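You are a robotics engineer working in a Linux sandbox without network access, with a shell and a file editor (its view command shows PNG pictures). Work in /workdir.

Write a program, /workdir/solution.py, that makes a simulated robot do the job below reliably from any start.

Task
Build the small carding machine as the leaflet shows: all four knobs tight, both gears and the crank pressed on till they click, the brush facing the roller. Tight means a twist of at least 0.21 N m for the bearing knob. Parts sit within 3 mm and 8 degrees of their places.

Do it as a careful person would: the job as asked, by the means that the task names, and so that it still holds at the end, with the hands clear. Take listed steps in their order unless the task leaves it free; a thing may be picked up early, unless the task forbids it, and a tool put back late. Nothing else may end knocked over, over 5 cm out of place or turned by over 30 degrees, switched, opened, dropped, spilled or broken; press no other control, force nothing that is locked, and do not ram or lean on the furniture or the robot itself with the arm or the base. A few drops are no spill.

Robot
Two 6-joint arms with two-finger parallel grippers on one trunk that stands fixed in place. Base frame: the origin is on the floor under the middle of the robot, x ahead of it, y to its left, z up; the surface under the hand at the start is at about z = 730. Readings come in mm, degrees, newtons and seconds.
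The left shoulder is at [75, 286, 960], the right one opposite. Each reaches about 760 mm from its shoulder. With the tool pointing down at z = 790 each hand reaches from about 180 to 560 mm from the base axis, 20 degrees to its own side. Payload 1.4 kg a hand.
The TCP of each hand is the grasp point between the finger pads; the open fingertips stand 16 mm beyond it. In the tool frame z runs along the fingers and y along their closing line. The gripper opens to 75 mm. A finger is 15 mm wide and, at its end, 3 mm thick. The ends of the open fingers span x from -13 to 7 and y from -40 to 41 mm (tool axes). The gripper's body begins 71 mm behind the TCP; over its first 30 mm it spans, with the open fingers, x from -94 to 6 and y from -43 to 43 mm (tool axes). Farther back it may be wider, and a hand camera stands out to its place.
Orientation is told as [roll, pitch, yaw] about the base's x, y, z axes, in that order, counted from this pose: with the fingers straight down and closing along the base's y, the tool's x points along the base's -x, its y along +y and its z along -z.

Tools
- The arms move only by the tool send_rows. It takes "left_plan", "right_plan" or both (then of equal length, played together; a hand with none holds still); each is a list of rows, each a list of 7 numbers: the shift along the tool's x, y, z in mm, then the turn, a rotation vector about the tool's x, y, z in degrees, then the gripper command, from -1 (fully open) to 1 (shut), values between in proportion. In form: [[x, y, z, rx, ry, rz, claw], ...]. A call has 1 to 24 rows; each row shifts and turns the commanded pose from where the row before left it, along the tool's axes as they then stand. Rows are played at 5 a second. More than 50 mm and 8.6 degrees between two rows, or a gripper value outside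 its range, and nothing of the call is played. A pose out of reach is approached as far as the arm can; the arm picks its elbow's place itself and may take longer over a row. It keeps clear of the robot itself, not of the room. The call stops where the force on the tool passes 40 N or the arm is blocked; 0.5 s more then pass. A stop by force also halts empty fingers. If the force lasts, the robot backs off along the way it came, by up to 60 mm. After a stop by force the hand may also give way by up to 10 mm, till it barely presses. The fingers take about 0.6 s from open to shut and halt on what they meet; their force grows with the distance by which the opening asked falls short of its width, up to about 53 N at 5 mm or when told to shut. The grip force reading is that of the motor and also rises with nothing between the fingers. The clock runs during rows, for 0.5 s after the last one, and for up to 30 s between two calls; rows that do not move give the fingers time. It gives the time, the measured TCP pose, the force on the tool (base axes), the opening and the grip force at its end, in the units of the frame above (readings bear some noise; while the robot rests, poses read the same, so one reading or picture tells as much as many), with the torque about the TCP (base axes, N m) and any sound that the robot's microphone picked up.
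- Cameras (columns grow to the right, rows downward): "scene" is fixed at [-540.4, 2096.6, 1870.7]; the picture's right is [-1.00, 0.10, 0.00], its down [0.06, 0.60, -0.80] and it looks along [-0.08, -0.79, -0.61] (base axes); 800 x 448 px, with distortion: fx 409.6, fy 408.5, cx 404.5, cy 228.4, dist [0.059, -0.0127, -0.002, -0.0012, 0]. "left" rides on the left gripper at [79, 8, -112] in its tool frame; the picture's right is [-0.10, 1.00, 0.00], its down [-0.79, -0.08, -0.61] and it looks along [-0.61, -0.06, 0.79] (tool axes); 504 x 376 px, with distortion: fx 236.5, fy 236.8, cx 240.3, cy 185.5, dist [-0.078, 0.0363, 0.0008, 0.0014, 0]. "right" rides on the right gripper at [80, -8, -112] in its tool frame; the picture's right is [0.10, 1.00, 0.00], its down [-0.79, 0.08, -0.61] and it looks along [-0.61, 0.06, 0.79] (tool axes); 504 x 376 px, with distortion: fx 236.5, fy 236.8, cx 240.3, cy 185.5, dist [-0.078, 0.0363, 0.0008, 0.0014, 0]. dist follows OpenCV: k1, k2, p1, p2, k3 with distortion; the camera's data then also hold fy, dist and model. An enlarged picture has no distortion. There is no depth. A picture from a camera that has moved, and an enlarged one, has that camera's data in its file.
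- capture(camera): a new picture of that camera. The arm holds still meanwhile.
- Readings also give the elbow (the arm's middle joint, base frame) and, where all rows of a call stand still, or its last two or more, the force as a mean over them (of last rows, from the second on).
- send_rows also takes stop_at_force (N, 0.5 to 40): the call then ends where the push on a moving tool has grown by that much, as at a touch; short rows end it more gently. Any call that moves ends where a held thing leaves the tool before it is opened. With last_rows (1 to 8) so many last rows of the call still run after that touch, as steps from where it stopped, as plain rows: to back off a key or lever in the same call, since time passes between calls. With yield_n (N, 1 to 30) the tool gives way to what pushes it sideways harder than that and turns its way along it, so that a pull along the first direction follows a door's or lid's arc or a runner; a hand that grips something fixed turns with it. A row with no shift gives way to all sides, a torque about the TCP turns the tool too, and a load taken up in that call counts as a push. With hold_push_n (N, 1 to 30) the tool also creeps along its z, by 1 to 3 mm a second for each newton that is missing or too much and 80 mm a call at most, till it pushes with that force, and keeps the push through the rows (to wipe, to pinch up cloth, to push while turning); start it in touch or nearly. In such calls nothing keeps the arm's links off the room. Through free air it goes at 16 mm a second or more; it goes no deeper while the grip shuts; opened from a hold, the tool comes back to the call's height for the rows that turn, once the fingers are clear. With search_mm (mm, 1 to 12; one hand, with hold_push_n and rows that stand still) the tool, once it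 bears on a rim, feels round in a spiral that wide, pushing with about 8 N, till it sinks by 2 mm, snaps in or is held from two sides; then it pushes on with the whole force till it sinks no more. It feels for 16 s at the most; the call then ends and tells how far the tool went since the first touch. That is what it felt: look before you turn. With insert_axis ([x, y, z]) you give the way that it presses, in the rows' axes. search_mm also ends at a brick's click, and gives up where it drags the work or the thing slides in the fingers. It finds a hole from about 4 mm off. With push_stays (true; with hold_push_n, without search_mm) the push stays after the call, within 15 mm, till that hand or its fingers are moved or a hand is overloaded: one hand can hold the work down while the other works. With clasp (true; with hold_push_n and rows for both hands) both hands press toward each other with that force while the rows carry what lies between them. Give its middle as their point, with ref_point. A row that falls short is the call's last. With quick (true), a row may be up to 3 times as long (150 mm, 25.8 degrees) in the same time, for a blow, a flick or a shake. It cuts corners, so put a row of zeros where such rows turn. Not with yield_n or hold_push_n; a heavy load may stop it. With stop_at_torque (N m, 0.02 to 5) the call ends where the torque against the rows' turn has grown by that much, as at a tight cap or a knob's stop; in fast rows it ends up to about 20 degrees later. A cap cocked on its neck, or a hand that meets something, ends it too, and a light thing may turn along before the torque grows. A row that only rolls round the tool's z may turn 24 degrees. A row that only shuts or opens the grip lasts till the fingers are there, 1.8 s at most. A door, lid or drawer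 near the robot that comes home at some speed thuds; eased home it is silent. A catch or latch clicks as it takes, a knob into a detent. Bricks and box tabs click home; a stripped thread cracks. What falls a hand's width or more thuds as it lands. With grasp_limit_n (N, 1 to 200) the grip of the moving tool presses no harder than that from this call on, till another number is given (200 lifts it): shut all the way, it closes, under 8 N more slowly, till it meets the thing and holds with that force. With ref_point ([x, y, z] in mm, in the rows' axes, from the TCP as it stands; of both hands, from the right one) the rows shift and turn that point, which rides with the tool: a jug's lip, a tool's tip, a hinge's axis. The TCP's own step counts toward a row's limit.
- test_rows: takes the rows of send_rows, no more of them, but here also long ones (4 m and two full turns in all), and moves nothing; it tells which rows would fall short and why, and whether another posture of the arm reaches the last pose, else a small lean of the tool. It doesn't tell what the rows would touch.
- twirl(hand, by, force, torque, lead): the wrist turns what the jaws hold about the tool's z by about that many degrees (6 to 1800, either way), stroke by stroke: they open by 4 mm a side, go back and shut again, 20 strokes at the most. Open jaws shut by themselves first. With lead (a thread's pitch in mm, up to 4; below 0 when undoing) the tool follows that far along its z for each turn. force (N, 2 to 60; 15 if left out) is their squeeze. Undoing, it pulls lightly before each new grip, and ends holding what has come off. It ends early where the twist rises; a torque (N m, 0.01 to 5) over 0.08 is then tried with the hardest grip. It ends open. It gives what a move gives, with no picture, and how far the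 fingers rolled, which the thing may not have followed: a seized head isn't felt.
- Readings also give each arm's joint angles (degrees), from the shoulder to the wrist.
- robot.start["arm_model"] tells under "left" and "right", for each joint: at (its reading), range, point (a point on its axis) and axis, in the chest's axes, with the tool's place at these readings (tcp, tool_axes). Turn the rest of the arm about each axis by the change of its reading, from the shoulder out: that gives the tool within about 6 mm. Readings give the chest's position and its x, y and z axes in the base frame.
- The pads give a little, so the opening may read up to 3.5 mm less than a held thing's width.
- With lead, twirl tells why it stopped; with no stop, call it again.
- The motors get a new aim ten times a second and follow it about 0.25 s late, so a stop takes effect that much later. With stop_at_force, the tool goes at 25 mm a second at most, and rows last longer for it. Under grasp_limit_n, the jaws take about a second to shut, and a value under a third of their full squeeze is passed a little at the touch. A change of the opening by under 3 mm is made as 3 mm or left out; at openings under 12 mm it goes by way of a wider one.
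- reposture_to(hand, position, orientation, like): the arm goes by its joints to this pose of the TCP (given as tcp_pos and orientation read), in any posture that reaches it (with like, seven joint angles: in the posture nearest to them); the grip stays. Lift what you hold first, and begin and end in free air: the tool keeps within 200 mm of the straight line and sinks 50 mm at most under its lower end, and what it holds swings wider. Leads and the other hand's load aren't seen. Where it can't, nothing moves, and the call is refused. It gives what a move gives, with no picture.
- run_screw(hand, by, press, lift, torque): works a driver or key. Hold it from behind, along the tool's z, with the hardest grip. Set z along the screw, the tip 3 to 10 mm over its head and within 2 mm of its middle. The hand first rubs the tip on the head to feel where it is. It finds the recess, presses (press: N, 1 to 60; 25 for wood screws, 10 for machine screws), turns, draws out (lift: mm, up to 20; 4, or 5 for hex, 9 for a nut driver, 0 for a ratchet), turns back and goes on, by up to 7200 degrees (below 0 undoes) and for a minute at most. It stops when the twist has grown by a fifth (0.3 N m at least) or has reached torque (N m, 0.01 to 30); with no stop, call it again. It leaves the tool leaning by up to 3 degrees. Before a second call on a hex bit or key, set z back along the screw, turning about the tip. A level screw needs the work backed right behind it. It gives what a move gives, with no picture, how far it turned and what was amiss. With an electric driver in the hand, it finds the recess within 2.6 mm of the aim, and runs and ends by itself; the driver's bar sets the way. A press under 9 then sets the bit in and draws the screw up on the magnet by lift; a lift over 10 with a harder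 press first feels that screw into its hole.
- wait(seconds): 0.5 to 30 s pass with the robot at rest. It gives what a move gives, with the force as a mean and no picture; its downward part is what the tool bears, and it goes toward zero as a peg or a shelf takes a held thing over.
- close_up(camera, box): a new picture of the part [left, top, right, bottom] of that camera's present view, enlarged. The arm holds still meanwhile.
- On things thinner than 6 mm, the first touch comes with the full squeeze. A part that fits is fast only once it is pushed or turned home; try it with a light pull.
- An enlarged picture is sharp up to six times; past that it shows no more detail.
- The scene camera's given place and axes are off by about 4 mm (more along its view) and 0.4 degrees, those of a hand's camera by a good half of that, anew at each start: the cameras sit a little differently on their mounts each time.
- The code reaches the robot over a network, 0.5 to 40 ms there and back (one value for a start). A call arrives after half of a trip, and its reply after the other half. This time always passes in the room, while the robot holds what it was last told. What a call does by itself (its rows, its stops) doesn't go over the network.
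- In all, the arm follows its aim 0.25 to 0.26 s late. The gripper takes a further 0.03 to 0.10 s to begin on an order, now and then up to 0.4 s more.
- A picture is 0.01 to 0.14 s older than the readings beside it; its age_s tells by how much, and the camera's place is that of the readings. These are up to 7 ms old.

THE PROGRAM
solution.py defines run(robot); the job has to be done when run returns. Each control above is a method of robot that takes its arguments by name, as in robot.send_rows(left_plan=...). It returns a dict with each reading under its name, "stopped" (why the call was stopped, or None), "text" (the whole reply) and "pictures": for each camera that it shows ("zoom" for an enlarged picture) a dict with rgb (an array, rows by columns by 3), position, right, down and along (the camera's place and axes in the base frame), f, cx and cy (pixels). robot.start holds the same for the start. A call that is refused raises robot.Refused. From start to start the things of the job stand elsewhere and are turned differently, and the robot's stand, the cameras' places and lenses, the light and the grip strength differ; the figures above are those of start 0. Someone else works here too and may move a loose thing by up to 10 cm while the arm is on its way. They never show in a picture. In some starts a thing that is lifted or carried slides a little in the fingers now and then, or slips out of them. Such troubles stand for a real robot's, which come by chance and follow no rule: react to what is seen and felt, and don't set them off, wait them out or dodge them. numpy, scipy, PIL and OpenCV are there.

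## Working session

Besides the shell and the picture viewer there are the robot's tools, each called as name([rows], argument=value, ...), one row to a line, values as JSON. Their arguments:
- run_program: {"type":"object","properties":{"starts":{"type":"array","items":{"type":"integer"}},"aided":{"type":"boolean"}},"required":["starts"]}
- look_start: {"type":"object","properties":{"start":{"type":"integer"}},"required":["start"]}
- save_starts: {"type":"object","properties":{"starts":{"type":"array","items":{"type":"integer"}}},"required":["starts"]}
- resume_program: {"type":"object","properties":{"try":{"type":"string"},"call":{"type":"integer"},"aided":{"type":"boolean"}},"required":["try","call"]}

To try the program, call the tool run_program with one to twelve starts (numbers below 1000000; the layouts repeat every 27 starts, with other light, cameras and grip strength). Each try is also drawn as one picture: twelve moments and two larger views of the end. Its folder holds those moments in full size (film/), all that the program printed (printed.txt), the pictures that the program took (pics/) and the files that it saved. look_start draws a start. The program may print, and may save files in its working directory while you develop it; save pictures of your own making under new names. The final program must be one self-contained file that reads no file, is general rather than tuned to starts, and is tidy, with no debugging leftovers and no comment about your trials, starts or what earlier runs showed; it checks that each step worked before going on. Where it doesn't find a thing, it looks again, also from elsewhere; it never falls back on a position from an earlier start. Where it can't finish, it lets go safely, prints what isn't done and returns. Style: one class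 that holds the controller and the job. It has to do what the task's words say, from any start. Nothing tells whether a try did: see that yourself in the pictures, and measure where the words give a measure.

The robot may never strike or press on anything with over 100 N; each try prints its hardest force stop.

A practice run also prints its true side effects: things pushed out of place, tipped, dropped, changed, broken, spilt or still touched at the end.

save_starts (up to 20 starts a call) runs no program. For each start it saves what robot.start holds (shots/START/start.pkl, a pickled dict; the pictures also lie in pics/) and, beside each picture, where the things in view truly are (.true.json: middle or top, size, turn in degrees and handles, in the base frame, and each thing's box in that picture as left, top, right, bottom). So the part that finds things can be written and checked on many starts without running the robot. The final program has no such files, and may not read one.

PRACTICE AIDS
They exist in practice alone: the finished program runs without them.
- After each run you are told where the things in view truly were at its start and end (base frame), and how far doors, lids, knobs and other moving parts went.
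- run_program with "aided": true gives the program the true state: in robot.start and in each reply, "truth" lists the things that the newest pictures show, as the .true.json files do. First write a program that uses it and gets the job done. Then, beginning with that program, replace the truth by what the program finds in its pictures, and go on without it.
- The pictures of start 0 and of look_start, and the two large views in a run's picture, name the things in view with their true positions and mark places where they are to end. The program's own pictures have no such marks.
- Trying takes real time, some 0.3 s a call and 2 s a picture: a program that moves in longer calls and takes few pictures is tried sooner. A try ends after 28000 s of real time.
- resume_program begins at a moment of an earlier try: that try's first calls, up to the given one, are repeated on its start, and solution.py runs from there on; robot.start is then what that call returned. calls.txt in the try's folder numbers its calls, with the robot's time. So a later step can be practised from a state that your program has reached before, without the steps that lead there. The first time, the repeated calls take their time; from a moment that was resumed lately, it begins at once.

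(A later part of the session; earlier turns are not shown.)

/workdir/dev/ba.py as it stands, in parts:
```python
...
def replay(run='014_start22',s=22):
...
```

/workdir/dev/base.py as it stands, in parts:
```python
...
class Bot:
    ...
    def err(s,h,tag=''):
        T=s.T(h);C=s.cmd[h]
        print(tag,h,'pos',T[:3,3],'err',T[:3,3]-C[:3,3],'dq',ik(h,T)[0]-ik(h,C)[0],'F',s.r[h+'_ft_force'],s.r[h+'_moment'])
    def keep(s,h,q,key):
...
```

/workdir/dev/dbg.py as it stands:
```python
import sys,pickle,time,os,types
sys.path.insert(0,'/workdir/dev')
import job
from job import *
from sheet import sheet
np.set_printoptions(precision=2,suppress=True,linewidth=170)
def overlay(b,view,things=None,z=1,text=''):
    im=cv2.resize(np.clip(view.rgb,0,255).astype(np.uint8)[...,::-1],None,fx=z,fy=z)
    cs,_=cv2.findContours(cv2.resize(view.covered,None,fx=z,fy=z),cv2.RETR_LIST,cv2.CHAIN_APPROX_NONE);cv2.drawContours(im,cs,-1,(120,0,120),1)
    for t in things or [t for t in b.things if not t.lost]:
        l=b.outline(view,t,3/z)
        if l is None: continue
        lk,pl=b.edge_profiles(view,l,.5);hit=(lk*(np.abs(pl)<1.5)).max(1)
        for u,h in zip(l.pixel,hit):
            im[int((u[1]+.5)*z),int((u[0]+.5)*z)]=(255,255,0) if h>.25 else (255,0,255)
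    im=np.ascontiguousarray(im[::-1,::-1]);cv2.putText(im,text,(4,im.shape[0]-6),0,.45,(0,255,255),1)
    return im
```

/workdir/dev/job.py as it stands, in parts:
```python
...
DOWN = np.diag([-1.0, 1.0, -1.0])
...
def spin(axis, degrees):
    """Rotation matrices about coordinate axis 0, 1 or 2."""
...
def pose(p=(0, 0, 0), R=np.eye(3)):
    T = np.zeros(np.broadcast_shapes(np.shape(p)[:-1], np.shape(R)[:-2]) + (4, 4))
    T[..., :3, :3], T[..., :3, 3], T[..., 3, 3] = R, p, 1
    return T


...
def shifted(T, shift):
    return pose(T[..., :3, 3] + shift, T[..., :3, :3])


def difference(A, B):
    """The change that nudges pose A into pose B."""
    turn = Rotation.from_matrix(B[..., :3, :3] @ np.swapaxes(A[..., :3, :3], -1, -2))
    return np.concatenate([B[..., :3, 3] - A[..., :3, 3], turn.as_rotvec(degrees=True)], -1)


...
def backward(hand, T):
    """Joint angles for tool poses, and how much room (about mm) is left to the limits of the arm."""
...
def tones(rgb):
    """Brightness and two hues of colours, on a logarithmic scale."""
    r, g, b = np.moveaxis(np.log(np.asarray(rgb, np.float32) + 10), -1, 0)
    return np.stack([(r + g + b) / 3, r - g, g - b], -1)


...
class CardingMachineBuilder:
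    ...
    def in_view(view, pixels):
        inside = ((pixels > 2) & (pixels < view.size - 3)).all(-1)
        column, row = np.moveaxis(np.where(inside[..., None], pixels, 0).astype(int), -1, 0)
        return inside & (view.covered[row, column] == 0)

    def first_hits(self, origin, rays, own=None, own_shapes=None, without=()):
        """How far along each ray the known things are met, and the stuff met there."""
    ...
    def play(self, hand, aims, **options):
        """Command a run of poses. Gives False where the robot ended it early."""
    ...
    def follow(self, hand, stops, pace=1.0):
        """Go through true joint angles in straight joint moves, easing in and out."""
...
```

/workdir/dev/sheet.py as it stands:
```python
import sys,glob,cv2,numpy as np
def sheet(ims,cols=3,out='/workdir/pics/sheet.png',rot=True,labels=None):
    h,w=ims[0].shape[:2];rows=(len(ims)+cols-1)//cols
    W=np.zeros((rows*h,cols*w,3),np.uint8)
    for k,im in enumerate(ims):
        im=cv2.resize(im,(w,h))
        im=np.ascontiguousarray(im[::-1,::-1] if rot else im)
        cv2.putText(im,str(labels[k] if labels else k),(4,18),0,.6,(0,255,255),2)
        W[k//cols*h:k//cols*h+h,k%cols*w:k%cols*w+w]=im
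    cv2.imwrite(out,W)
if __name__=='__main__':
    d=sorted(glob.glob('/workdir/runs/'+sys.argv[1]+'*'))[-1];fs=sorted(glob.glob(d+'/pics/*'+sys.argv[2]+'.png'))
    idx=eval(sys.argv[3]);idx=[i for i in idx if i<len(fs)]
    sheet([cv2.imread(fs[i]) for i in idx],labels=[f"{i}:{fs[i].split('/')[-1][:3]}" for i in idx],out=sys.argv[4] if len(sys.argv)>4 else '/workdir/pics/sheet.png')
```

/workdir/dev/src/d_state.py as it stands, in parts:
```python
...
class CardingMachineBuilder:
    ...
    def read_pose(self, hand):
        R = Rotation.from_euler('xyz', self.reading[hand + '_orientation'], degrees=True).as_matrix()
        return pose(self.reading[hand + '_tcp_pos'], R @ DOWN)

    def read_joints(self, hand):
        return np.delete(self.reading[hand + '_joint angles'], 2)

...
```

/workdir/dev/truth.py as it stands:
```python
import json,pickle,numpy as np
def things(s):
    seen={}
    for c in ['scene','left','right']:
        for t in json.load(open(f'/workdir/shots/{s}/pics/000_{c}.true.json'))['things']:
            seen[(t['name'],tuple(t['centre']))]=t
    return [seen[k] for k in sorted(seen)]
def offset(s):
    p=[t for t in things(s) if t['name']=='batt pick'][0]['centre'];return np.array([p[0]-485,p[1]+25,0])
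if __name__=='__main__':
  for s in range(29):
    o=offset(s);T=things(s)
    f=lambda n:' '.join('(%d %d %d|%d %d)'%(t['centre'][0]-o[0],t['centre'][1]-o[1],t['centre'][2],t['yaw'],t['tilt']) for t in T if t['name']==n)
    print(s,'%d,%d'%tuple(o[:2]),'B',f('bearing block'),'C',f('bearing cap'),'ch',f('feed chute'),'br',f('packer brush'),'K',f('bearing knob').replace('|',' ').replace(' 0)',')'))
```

run_program(starts=[22])

```text
start 22: the program crashed; ended at 40 s after 39 calls; force stops 0; side effects: none; picture: runs/015_start22/film.png
truly, at the start (base frame, mm): feed chute middle [314.0, 145.0, 749.0], turned -2.0 degrees; bearing block middle [395.0, 378.0, 747.0], turned 0.0 degrees; bearing cap middle [395.0, -338.0, 746.0], turned 0.0 degrees; brass washer middle [260.0, -70.0, 749.0], turned -90.0 degrees; brass washer middle [260.0, -120.0, 749.0], turned -90.0 degrees; bearing block middle [374.0, 474.0, 744.0], turned 171.0 degrees; bearing cap middle [395.0, -386.0, 746.0], turned 0.0 degrees; brass washer middle [260.0, -170.0, 749.0], turned -90.0 degrees; brass washer middle [260.0, -220.0, 749.0], turned -90.0 degrees; large carding roller middle [467.0, 277.0, 798.0], turned -90.0 degrees; small carding roller middle [474.0, -243.0, 768.0], turned -90.0 degrees; packer brush middle [335.0, -93.0, 777.0], turned -90.0 degrees; batt pick middle [335.0, 25.0, 793.0], turned -90.0 degrees; bearing knob middle [264.0, 246.0, 755.0], turned -121.0 degrees; bearing knob middle [353.0, -23.0, 755.0], turned 92.0 degrees; bearing knob middle [210.0, -129.0, 746.0], turned 163.0 degrees
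truly, at the end (base frame, mm): feed chute middle [314.0, 145.0, 749.0], turned -2.0 degrees; bearing block middle [395.0, 378.0, 747.0], turned 0.0 degrees; bearing cap middle [395.0, -338.0, 746.0], turned 0.0 degrees; brass washer middle [260.0, -70.0, 749.0], turned -90.0 degrees; brass washer middle [260.0, -120.0, 749.0], turned -90.0 degrees; bearing block middle [374.0, 474.0, 744.0], turned 171.0 degrees; bearing cap middle [395.0, -386.0, 746.0], turned 0.0 degrees; brass washer middle [260.0, -170.0, 749.0], turned -90.0 degrees; brass washer middle [260.0, -220.0, 749.0], turned -90.0 degrees; large carding roller middle [467.0, 277.0, 798.0], turned -90.0 degrees; small carding roller middle [474.0, -243.0, 768.0], turned -90.0 degrees; packer brush middle [335.0, -93.0, 777.0], turned -90.0 degrees; batt pick middle [335.0, 25.0, 793.0], turned -90.0 degrees; bearing knob middle [264.0, 246.0, 755.0], turned -121.0 degrees; bearing knob middle [353.0, -23.0, 755.0], turned 92.0 degrees; bearing knob middle [210.0, -129.0, 746.0], turned 163.0 degrees
0.3]
0.48 [0.42 0.65 0.51 0.4  0.32 0.56] [1.4, -0.5, -0.2]
0.36 [0.43 0.66 0.38 0.43 0.41 0.47] [-0.4, 0.1, -1.2]
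0.24 [0.32 0.53 0.12 0.26 0.06 0.34] [2.4, -0.4, -0.2]
0.12 [ 0.28  0.66 -0.16  0.54  0.24  0.31] [-2.4, 0.7, -1.2]
0.00 [ 0.2   0.28 -0.03 -0.05  0.03  0.2 ] [1.0, -0.4, -2.1]
-0.12 [ 0.04  0.41 -0.28  0.17 -0.    0.14] [-4.3, -0.3, -1.2]
-0.24 [-0.05 -0.1  -0.01 -0.42 -0.15 -0.07] [4.2, -0.8, 0.7]
-0.36 [-0.17 -0.05 -0.51 -0.06 -0.11  0.  ] [-0.5, -0.5, -0.3]
-0.48 [-0.47 -0.23 -0.42 -0.22 -0.54 -0.19] [-0.7, -0.9, -1.3]
-0.60 [-0.48 -0.45 -0.48 -0.64 -0.49 -0.71] [1.0, -0.2, -1.3]
-0.72 [-0.72 -0.58 -0.59 -0.75 -0.9  -0.86] [0.6, -0.7, 0.3]
-0.84 [-0.76 -0.56 -0.88 -0.47 -0.81 -0.89] [1.2, -0.3, -0.3]
-0.72 [-0.64 -0.72 -0.55 -0.84 -0.75 -0.79] [0.7, -0.2, 0.1]
-0.60 [-0.59 -0.71 -0.2  -1.1  -0.75 -0.73] [-2.3, 0.7, 0.3]
-0.48 [-0.56 -0.62 -0.57 -0.28 -0.47 -0.59] [1.9, 0.0, 0.6]
-0.36 [-0.44 -0.58 -0.19 -0.6  -0.48 -0.57] [1.2, 0.3, 0.1]
-0.24 [-0.42 -0.51 -0.18 -0.28 -0.52 -0.54] [0.6, -0.5, 1.4]
-0.12 [-0.17 -0.34 -0.17 -0.01 -0.18 -0.56] [0.1, 0.2, 0.6]
0.00 [-0.19 -0.28 -0.02 -0.03 -0.18 -0.1 ] [0.6, 0.5, 1.1]
wait [-0.19 -0.28 -0.02 -0.03 -0.18 -0.1 ]
[0.6, 0.6, -0.45] [-0.04 -0.16  0.27  0.07 -0.13 -0.03] [-0.04 -0.15  0.29  0.05 -0.13 -0.03]
[-0.6, -0.6, 0.45] [-0.04 -0.07  0.1  -0.04 -0.08  0.06] [-0.04 -0.07  0.1  -0.04 -0.08  0.06]
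[0.6, -0.5, 0.4] [-0.01 -0.02  0.05 -0.03 -0.   -0.01] [-0.03 -0.03  0.04 -0.01 -0.01 -0.03]
[-0.6, 0.5, -0.4] [ 0.11 -0.09 -0.11  0.22  0.15  0.21] [ 0.1  -0.09 -0.09  0.2   0.15  0.19]
Traceback (most recent call last):
  File "solution.py", line 14, in run
    b.play(h,[forward(h,q0+a)[0] for a in seq]);r=rd();b.take_reading(robot.wait(seconds=1));print(seq[:3],r,rd())
    ~~~~~~^^^^^^^^^^^^^^^^^^^^^^^^^^^^^^^^^^^^^
  File "/workdir/dev/job.py", line 947, in play
    self.take_reading(self.robot.send_rows(**{hand + '_plan': rows.tolist()}, **options))
                      ~~~~~~~~~~~~~~~~~~~~^^^^^^^^^^^^^^^^^^^^^^^^^^^^^^^^^^^^^^^^^^^^^^
Refused: row 1 steps farther than a row can; nothing moved
```

```bash
cd /workdir; cat runs/015_start22/printed.txt | head -42
```

```text
[ 7.71 19.94 98.67 46.52 91.99  7.45] 135.2746214790804
start [-0.09  0.2  -0.33  0.04  0.02  0.01]
0.12 [-0.01  0.16  0.28 -0.12  0.08  0.1 ] [2.5, 0.7, 0.3]
0.24 [-0.    0.18  0.23  0.4   0.02  0.12] [1.6, -0.2, 0.6]
0.36 [0.33 0.22 0.2  0.36 0.58 0.34] [0.2, 0.3, 0.8]
0.48 [0.27 0.31 0.58 0.28 0.42 0.3 ] [2.8, -0.5, 0.5]
0.60 [0.36 0.35 0.59 0.35 0.52 0.39] [-0.3, -0.6, 0.8]
0.72 [0.56 0.45 0.74 0.44 0.8  0.51] [0.5, -0.3, 1.3]
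0.84 [0.52 0.72 0.82 0.87 0.61 0.59] [-0.7, 1.1, -0.5]
0.72 [0.64 0.84 0.38 1.09 0.62 0.6 ] [-4.4, 1.2, -0.9]
0.60 [0.63 0.62 0.73 0.67 0.66 0.58] [-0.4, 0.5, -0.3]
0.48 [0.42 0.65 0.51 0.4  0.32 0.56] [1.4, -0.5, -0.2]
0.36 [0.43 0.66 0.38 0.43 0.41 0.47] [-0.4, 0.1, -1.2]
0.24 [0.32 0.53 0.12 0.26 0.06 0.34] [2.4, -0.4, -0.2]
0.12 [ 0.28  0.66 -0.16  0.54  0.24  0.31] [-2.4, 0.7, -1.2]
0.00 [ 0.2   0.28 -0.03 -0.05  0.03  0.2 ] [1.0, -0.4, -2.1]
-0.12 [ 0.04  0.41 -0.28  0.17 -0.    0.14] [-4.3, -0.3, -1.2]
-0.24 [-0.05 -0.1  -0.01 -0.42 -0.15 -0.07] [4.2, -0.8, 0.7]
-0.36 [-0.17 -0.05 -0.51 -0.06 -0.11  0.  ] [-0.5, -0.5, -0.3]
-0.48 [-0.47 -0.23 -0.42 -0.22 -0.54 -0.19] [-0.7, -0.9, -1.3]
-0.60 [-0.48 -0.45 -0.48 -0.64 -0.49 -0.71] [1.0, -0.2, -1.3]
-0.72 [-0.72 -0.58 -0.59 -0.75 -0.9  -0.86] [0.6, -0.7, 0.3]
-0.84 [-0.76 -0.56 -0.88 -0.47 -0.81 -0.89] [1.2, -0.3, -0.3]
-0.72 [-0.64 -0.72 -0.55 -0.84 -0.75 -0.79] [0.7, -0.2, 0.1]
-0.60 [-0.59 -0.71 -0.2  -1.1  -0.75 -0.73] [-2.3, 0.7, 0.3]
-0.48 [-0.56 -0.62 -0.57 -0.28 -0.47 -0.59] [1.9, 0.0, 0.6]
-0.36 [-0.44 -0.58 -0.19 -0.6  -0.48 -0.57] [1.2, 0.3, 0.1]
-0.24 [-0.42 -0.51 -0.18 -0.28 -0.52 -0.54] [0.6, -0.5, 1.4]
-0.12 [-0.17 -0.34 -0.17 -0.01 -0.18 -0.56] [0.1, 0.2, 0.6]
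0.00 [-0.19 -0.28 -0.02 -0.03 -0.18 -0.1 ] [0.6, 0.5, 1.1]
wait [-0.19 -0.28 -0.02 -0.03 -0.18 -0.1 ]
[0.6, 0.6, -0.45] [-0.04 -0.16  0.27  0.07 -0.13 -0.03] [-0.04 -0.15  0.29  0.05 -0.13 -0.03]
[-0.6, -0.6, 0.45] [-0.04 -0.07  0.1  -0.04 -0.08  0.06] [-0.04 -0.07  0.1  -0.04 -0.08  0.06]
[0.6, -0.5, 0.4] [-0.01 -0.02  0.05 -0.03 -0.   -0.01] [-0.03 -0.03  0.04 -0.01 -0.01 -0.03]
[-0.6, 0.5, -0.4] [ 0.11 -0.09 -0.11  0.22  0.15  0.21] [ 0.1  -0.09 -0.09  0.2   0.15  0.19]
Traceback (most recent call last):
  File "solution.py", line 14, in run
    b.play(h,[forward(h,q0+a)[0] for a in seq]);r=rd();b.take_reading(robot.wait(seconds=1));print(seq[:3],r,rd())
```

```bash
cd /workdir; cat > /workdir/solution.py <<'E'
import sys;sys.path.insert(0,'/workdir/dev')
from dbg import *
def run(robot):
    b=CardingMachineBuilder(robot);h='left';arm=b.arms[h];out=[]
    T=pose([480,150,900],spin(1,-15)@DOWN)
    b.follow(h,[backward(h,T)[0]]);b.play(h,[T])
    def rep(tag): print(tag,difference(T,b.read_pose(h)),b.read_joints(h),b.reading[h+'_ft_force'])
    rep('start')
    for k in range(4): b.play(h,[T]);rep('zero')
    for k in range(3): b.play(h,[T]*5);rep('zero5')
    for k in range(1,9): b.play(h,[shifted(T,Y*.3*k)]);rep('y%.1f'%(.3*k))
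    for k in range(1,7): b.play(h,[shifted(T,Y*2.4+X*.4*k)]*4);rep('x%.1f'%(.4*k))
    for k in range(4):
        b.play(h,[shifted(T,Z*z) for z in (5,10,15,10,6,3,1,0)]);rep('down')
    for k in range(4):
        b.play(h,[shifted(T,Z*z) for z in (5,10,15,10,6,3,1,0)],stop_at_force=30);rep('downF')
E
```

```text
(no output)
```

run_program(starts=[22])

```text
start 22: the program ran to its end; ended at 41 s after 31 calls; force stops 0; side effects: none; picture: runs/016_start22/film.png
truly, at the start (base frame, mm): feed chute middle [314.0, 145.0, 749.0], turned -2.0 degrees; bearing block middle [395.0, 378.0, 747.0], turned 0.0 degrees; bearing cap middle [395.0, -338.0, 746.0], turned 0.0 degrees; brass washer middle [260.0, -70.0, 749.0], turned -90.0 degrees; brass washer middle [260.0, -120.0, 749.0], turned -90.0 degrees; bearing block middle [374.0, 474.0, 744.0], turned 171.0 degrees; bearing cap middle [395.0, -386.0, 746.0], turned 0.0 degrees; brass washer middle [260.0, -170.0, 749.0], turned -90.0 degrees; brass washer middle [260.0, -220.0, 749.0], turned -90.0 degrees; large carding roller middle [467.0, 277.0, 798.0], turned -90.0 degrees; small carding roller middle [474.0, -243.0, 768.0], turned -90.0 degrees; packer brush middle [335.0, -93.0, 777.0], turned -90.0 degrees; batt pick middle [335.0, 25.0, 793.0], turned -90.0 degrees; bearing knob middle [264.0, 246.0, 755.0], turned -121.0 degrees; bearing knob middle [353.0, -23.0, 755.0], turned 92.0 degrees; bearing knob middle [210.0, -129.0, 746.0], turned 163.0 degrees
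truly, at the end (base frame, mm): feed chute middle [314.0, 145.0, 749.0], turned -2.0 degrees; bearing block middle [395.0, 378.0, 747.0], turned 0.0 degrees; bearing cap middle [395.0, -338.0, 746.0], turned 0.0 degrees; brass washer middle [260.0, -70.0, 749.0], turned -90.0 degrees; brass washer middle [260.0, -120.0, 749.0], turned -90.0 degrees; bearing block middle [374.0, 474.0, 744.0], turned 171.0 degrees; bearing cap middle [395.0, -386.0, 746.0], turned 0.0 degrees; brass washer middle [260.0, -170.0, 749.0], turned -90.0 degrees; brass washer middle [260.0, -220.0, 749.0], turned -90.0 degrees; large carding roller middle [467.0, 277.0, 798.0], turned -90.0 degrees; small carding roller middle [474.0, -243.0, 768.0], turned -90.0 degrees; packer brush middle [335.0, -93.0, 777.0], turned -90.0 degrees; batt pick middle [335.0, 25.0, 793.0], turned -90.0 degrees; bearing knob middle [264.0, 246.0, 755.0], turned -121.0 degrees; bearing knob middle [353.0, -23.0, 755.0], turned 92.0 degrees; bearing knob middle [210.0, -129.0, 746.0], turned 163.0 degrees
5.6 95.  18.9] [0.8, -0.6, 0.1]
zero [ 1.2  -1.2   2.5  -0.1  -0.4  -0.23] [19.8 36.3 73.5 55.6 95.  18.9] [0.1, 0.5, 0.2]
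zero [ 1.1  -1.2   2.5  -0.1  -0.4  -0.23] [19.8 36.3 73.5 55.6 95.  18.9] [0.8, -1.0, 0.5]
zero5 [ 1.1  -1.2   2.4  -0.1  -0.4  -0.23] [19.8 36.3 73.5 55.6 95.  18.9] [0.3, 0.4, 1.0]
zero5 [ 1.1  -1.2   2.4  -0.1  -0.4  -0.23] [19.8 36.3 73.5 55.6 95.  18.9] [0.1, -0.5, 0.3]
zero5 [ 1.1  -1.1   2.3  -0.1  -0.4  -0.23] [19.8 36.3 73.5 55.6 95.  18.9] [-0.2, 0.0, -0.3]
y0.3 [ 1.   -1.1   2.3  -0.1  -0.4  -0.23] [19.8 36.3 73.5 55.6 95.  18.9] [0.3, 1.0, 0.8]
y0.6 [ 1.   -1.1   2.3  -0.1  -0.3  -0.23] [19.8 36.3 73.5 55.6 95.  18.9] [-0.4, 0.1, 0.7]
y0.9 [-0.1  0.   0.6 -0.  -0.1 -0.2] [19.7 36.3 73.9 55.5 95.  18.9] [-2.0, 0.1, -1.3]
y1.2 [-0.2 -0.2  0.5 -0.  -0.1 -0.2] [19.7 36.3 73.9 55.5 95.  18.9] [0.2, 0.4, 0.6]
y1.5 [-0.4   0.4  -0.2   0.1  -0.   -0.27] [19.7 36.3 74.1 55.4 95.  18.8] [0.4, -0.2, 0.7]
y1.8 [-0.4   0.4  -0.2   0.1  -0.   -0.27] [19.7 36.3 74.1 55.4 95.  18.8] [0.2, 0.4, 0.8]
y2.1 [-0.4   0.4  -0.2   0.1  -0.   -0.27] [19.7 36.3 74.1 55.4 95.  18.8] [0.6, -0.4, 0.1]
y2.4 [-0.9   1.6  -0.9   0.19  0.1  -0.25] [19.6 36.3 74.3 55.4 95.  18.7] [1.3, 0.2, 0.3]
x0.4 [-0.9   1.6  -1.    0.19  0.1  -0.25] [19.6 36.3 74.3 55.4 95.  18.7] [-0.7, 0.0, 0.9]
x0.8 [-0.3   1.8  -0.3   0.1  -0.   -0.27] [19.5 36.3 74.1 55.5 95.  18.6] [-1.4, 0.6, -0.5]
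x1.2 [-0.3   1.8  -0.3   0.1  -0.   -0.27] [19.5 36.3 74.1 55.5 95.  18.6] [-0.3, 0.4, 0.8]
x1.6 [-0.2   1.8  -0.3   0.1  -0.   -0.27] [19.5 36.3 74.1 55.5 95.  18.6] [-0.1, 0.2, -0.3]
x2.0 [ 1.2   1.2   0.5   0.1  -0.1  -0.17] [19.5 36.5 73.6 55.6 95.  18.6] [-0.8, -0.6, 0.8]
x2.4 [ 1.3   1.4   0.5   0.1  -0.1  -0.17] [19.5 36.5 73.6 55.6 95.  18.6] [-0.8, 0.6, 0.1]
down [ 0.4   1.2   0.7   0.1  -0.   -0.17] [19.6 36.4 73.7 55.7 95.  18.7] [4.1, -1.1, 1.6]
down [ 0.5  -0.2   1.5   0.1  -0.1  -0.27] [19.7 36.4 73.5 55.8 95.  18.8] [0.8, 0.3, 0.1]
down [-0.1  -0.3   0.8   0.1  -0.1  -0.27] [19.8 36.4 73.8 55.6 95.  18.8] [3.2, -0.6, 0.8]
down [ 0.9 -0.3  1.9 -0.  -0.2 -0.3] [19.7 36.4 73.4 55.8 95.  18.8] [0.3, 0.2, 1.1]
downF [ 0.5  -0.3   0.6   0.1  -0.1  -0.27] [19.8 36.5 73.7 55.6 95.  18.8] [-0.9, 0.3, 1.5]
downF [ 0.5  -0.1   1.1   0.1  -0.1  -0.27] [19.7 36.4 73.6 55.7 95.  18.8] [0.3, 0.1, 0.0]
downF [ 0.4  -0.6   1.3   0.1  -0.1  -0.27] [19.7 36.4 73.6 55.7 95.  18.8] [1.8, 0.0, 0.6]
downF [ 0.7   0.2   0.9   0.1  -0.1  -0.27] [19.7 36.4 73.6 55.7 95.  18.8] [-0.5, 0.5, 0.9]
```

```bash
cd /workdir; cat runs/016_start22/printed.txt | head -12
```

```text
start [ 1.4  -0.9   2.7  -0.1  -0.4  -0.23] [19.7 36.3 73.5 55.6 95.  18.9] [0.7, -1.3, 0.9]
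zero [ 1.2  -1.2   2.6  -0.1  -0.4  -0.23] [19.8 36.3 73.5 55.6 95.  18.9] [0.1, 0.2, 1.5]
zero [ 1.2  -1.2   2.5  -0.1  -0.4  -0.23] [19.8 36.3 73.5 55.6 95.  18.9] [0.8, -0.6, 0.1]
zero [ 1.2  -1.2   2.5  -0.1  -0.4  -0.23] [19.8 36.3 73.5 55.6 95.  18.9] [0.1, 0.5, 0.2]
zero [ 1.1  -1.2   2.5  -0.1  -0.4  -0.23] [19.8 36.3 73.5 55.6 95.  18.9] [0.8, -1.0, 0.5]
zero5 [ 1.1  -1.2   2.4  -0.1  -0.4  -0.23] [19.8 36.3 73.5 55.6 95.  18.9] [0.3, 0.4, 1.0]
zero5 [ 1.1  -1.2   2.4  -0.1  -0.4  -0.23] [19.8 36.3 73.5 55.6 95.  18.9] [0.1, -0.5, 0.3]
zero5 [ 1.1  -1.1   2.3  -0.1  -0.4  -0.23] [19.8 36.3 73.5 55.6 95.  18.9] [-0.2, 0.0, -0.3]
y0.3 [ 1.   -1.1   2.3  -0.1  -0.4  -0.23] [19.8 36.3 73.5 55.6 95.  18.9] [0.3, 1.0, 0.8]
y0.6 [ 1.   -1.1   2.3  -0.1  -0.3  -0.23] [19.8 36.3 73.5 55.6 95.  18.9] [-0.4, 0.1, 0.7]
y0.9 [-0.1  0.   0.6 -0.  -0.1 -0.2] [19.7 36.3 73.9 55.5 95.  18.9] [-2.0, 0.1, -1.3]
y1.2 [-0.2 -0.2  0.5 -0.  -0.1 -0.2] [19.7 36.3 73.9 55.5 95.  18.9] [0.2, 0.4, 0.6]
```

```bash
cd /workdir/dev; cat > col.py <<'E'
from ba import *
b,views,log=replay()
for h in SIDE: print(h,b.arms[h].errors.reshape(-1,6))
raw=[a for k,h,a,r in log if k=='pic']
names=list(STUFF);data={k:[] for k in names};rng=np.random.default_rng(0)
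i=0
for vs in views:
    for v,p in zip(vs[::-1],raw[i:i+len(vs)]):
        px=rng.uniform([3,3],v.size-4,(6000,2));px=px[b.in_view(v,px)]
        st=[b.first_hits(v.T[:3,3],np.c_[(px+d-v.centre)/v.f,np.ones(len(px))]@v.T[:3,:3].T)[1] for d in ([2,2],[-2,-2],[2,-2],[-2,2])]
        ok=(np.array(st)==st[0]).all(0);c=p['rgb'][px[:,1].round().astype(int),px[:,0].round().astype(int)]
        s=''
        for k,n in enumerate(names):
            m=ok&(st[0]==k)
            if m.sum()>3: data[n].append(c[m][:300])
            if n in('board','oak','bench') and m.sum()>100: s+=' %s %s'%(n,np.percentile(c[m],60,axis=0).round())
        if 8<i<26: print(v.hand,int(v.f),'mean',p['rgb'].mean().round(),s)
    i+=len(vs)
for n in names:
    if data[n]:
        c=np.concatenate(data[n]);t=tones(c);lo,md,hi=np.percentile(t,[10,50,90],axis=0);print(n,len(c),np.median(c,0),md,(hi-lo)/2.56,np.corrcoef(t.T)[[0,0,1],[1,2,2]])
E
python3 col.py
```

```text
left [[ 0.11 -0.53  0.4  -1.88  0.76  1.54]
 [-0.   -0.    0.   -0.    0.   -0.  ]
 [ 0.   -0.    0.   -0.05  0.02  0.06]
 [-5.67 -0.36  0.72 -0.03 -0.53 -0.04]
 [ 1.63 -0.16  0.37 -0.07  0.05 -0.08]]
right [[ 0.25  0.37  0.3  -0.96  0.76 -2.73]
 [-0.    0.   -0.   -0.   -0.    0.  ]
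 [ 0.    0.   -0.01  0.05  0.14  0.08]
 [-2.41  1.49 -0.73 -0.01 -1.51  0.09]
 [ 0.61 -0.93  0.09  0.12  0.09 -0.11]]
right 762 mean 109.0  board [48. 57. 52.] oak [167. 117.  63.]
right 282 mean 100.0  board [73. 86. 80.] bench [162. 114.  69.] oak [141.  96.  52.]
right 845 mean 108.0  board [70. 83. 77.] bench [188. 130.  69.] oak [168. 118.  64.]
right 290 mean 92.0  board [75. 86. 80.] bench [163. 117.  71.] oak [160. 112.  59.]
right 852 mean 84.0  board [85. 99. 92.]
right 341 mean 91.0  board [ 88. 103.  96.] oak [175. 127.  78.]
right 920 mean 91.0  board [103. 118. 110.] oak [168. 119.  66.]
right 278 mean 106.0  board [ 90. 104.  97.] bench [171. 130.  89.] oak [154. 110.  61.]
right 787 mean 80.0  board [78. 91. 85.] oak [127.  91.  51.]
right 328 mean 91.0  board [84. 97. 91.] bench [178. 134.  97.] oak [185. 130.  71.]
right 887 mean 77.0  board [ 88. 101.  95.]
right 312 mean 85.0  board [82. 95. 89.] oak [153. 109.  60.]
right 674 mean 67.0  board [60. 70. 65.]
right 239 mean 85.0  board [78. 91. 84.] bench [189. 138.  88.]
right 907 mean 107.0  board [ 93. 108. 100.]
right 252 mean 93.0  board [ 89. 104.  97.] bench [168. 118.  70.] oak [137.  98.  56.]
board 39116 [72. 81. 74.] [ 4.45 -0.11  0.08] [0.24 0.03 0.02] [-0.4  -0.28  0.5 ]
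bench 22853 [166. 119.  72.] [4.82 0.33 0.45] [0.19 0.06 0.13] [-0.31 -0.22  0.94]
oak 25655 [141. 100.  56.] [4.63 0.3  0.5 ] [0.34 0.06 0.08] [-0.78 -0.69  0.89]
pale 20579 [138. 106.  69.] [4.7  0.22 0.36] [0.4  0.08 0.08] [-0.68 -0.61  0.92]
cream 6277 [169. 151. 123.] [5.05 0.1  0.19] [0.32 0.06 0.09] [-0.79 -0.8   0.95]
brown 7098 [77. 54. 39.] [4.19 0.34 0.27] [0.39 0.05 0.07] [-0.39 -0.67  0.71]
red 4545 [130.  54.  40.] [4.32 0.78 0.25] [0.38 0.12 0.09] [-0.57 -0.83  0.73]
yellow 6663 [142. 103.  29.] [4.47 0.29 1.09] [0.27 0.05 0.23] [-0.75 -0.56  0.67]
brass 3043 [145. 103.  38.] [4.53 0.17 0.81] [0.75 0.16 0.37] [-0.49 -0.74  0.86]
black 9241 [43. 39. 37.] [3.9  0.05 0.02] [0.51 0.05 0.06] [-0.23 -0.46  0.46]
steel 3668 [126. 106.  84.] [4.74 0.11 0.15] [0.36 0.1  0.17] [-0.6  -0.58  0.95]
card 6298 [110. 117. 119.] [ 4.83 -0.06 -0.02] [0.37 0.06 0.06] [-0.56 -0.68  0.92]
label 1660 [45. 63. 42.] [ 4.09 -0.31  0.36] [0.43 0.15 0.09] [ 0.74 -0.83 -0.77]
hole 857 [68. 49. 27.] [4.02 0.31 0.47] [0.78 0.2  0.33] [-0.76 -0.46  0.54]
any 27986 [135. 104.  74.] [4.72 0.18 0.15] [0.71 0.15 0.21] [-0.6  -0.46  0.94]
```

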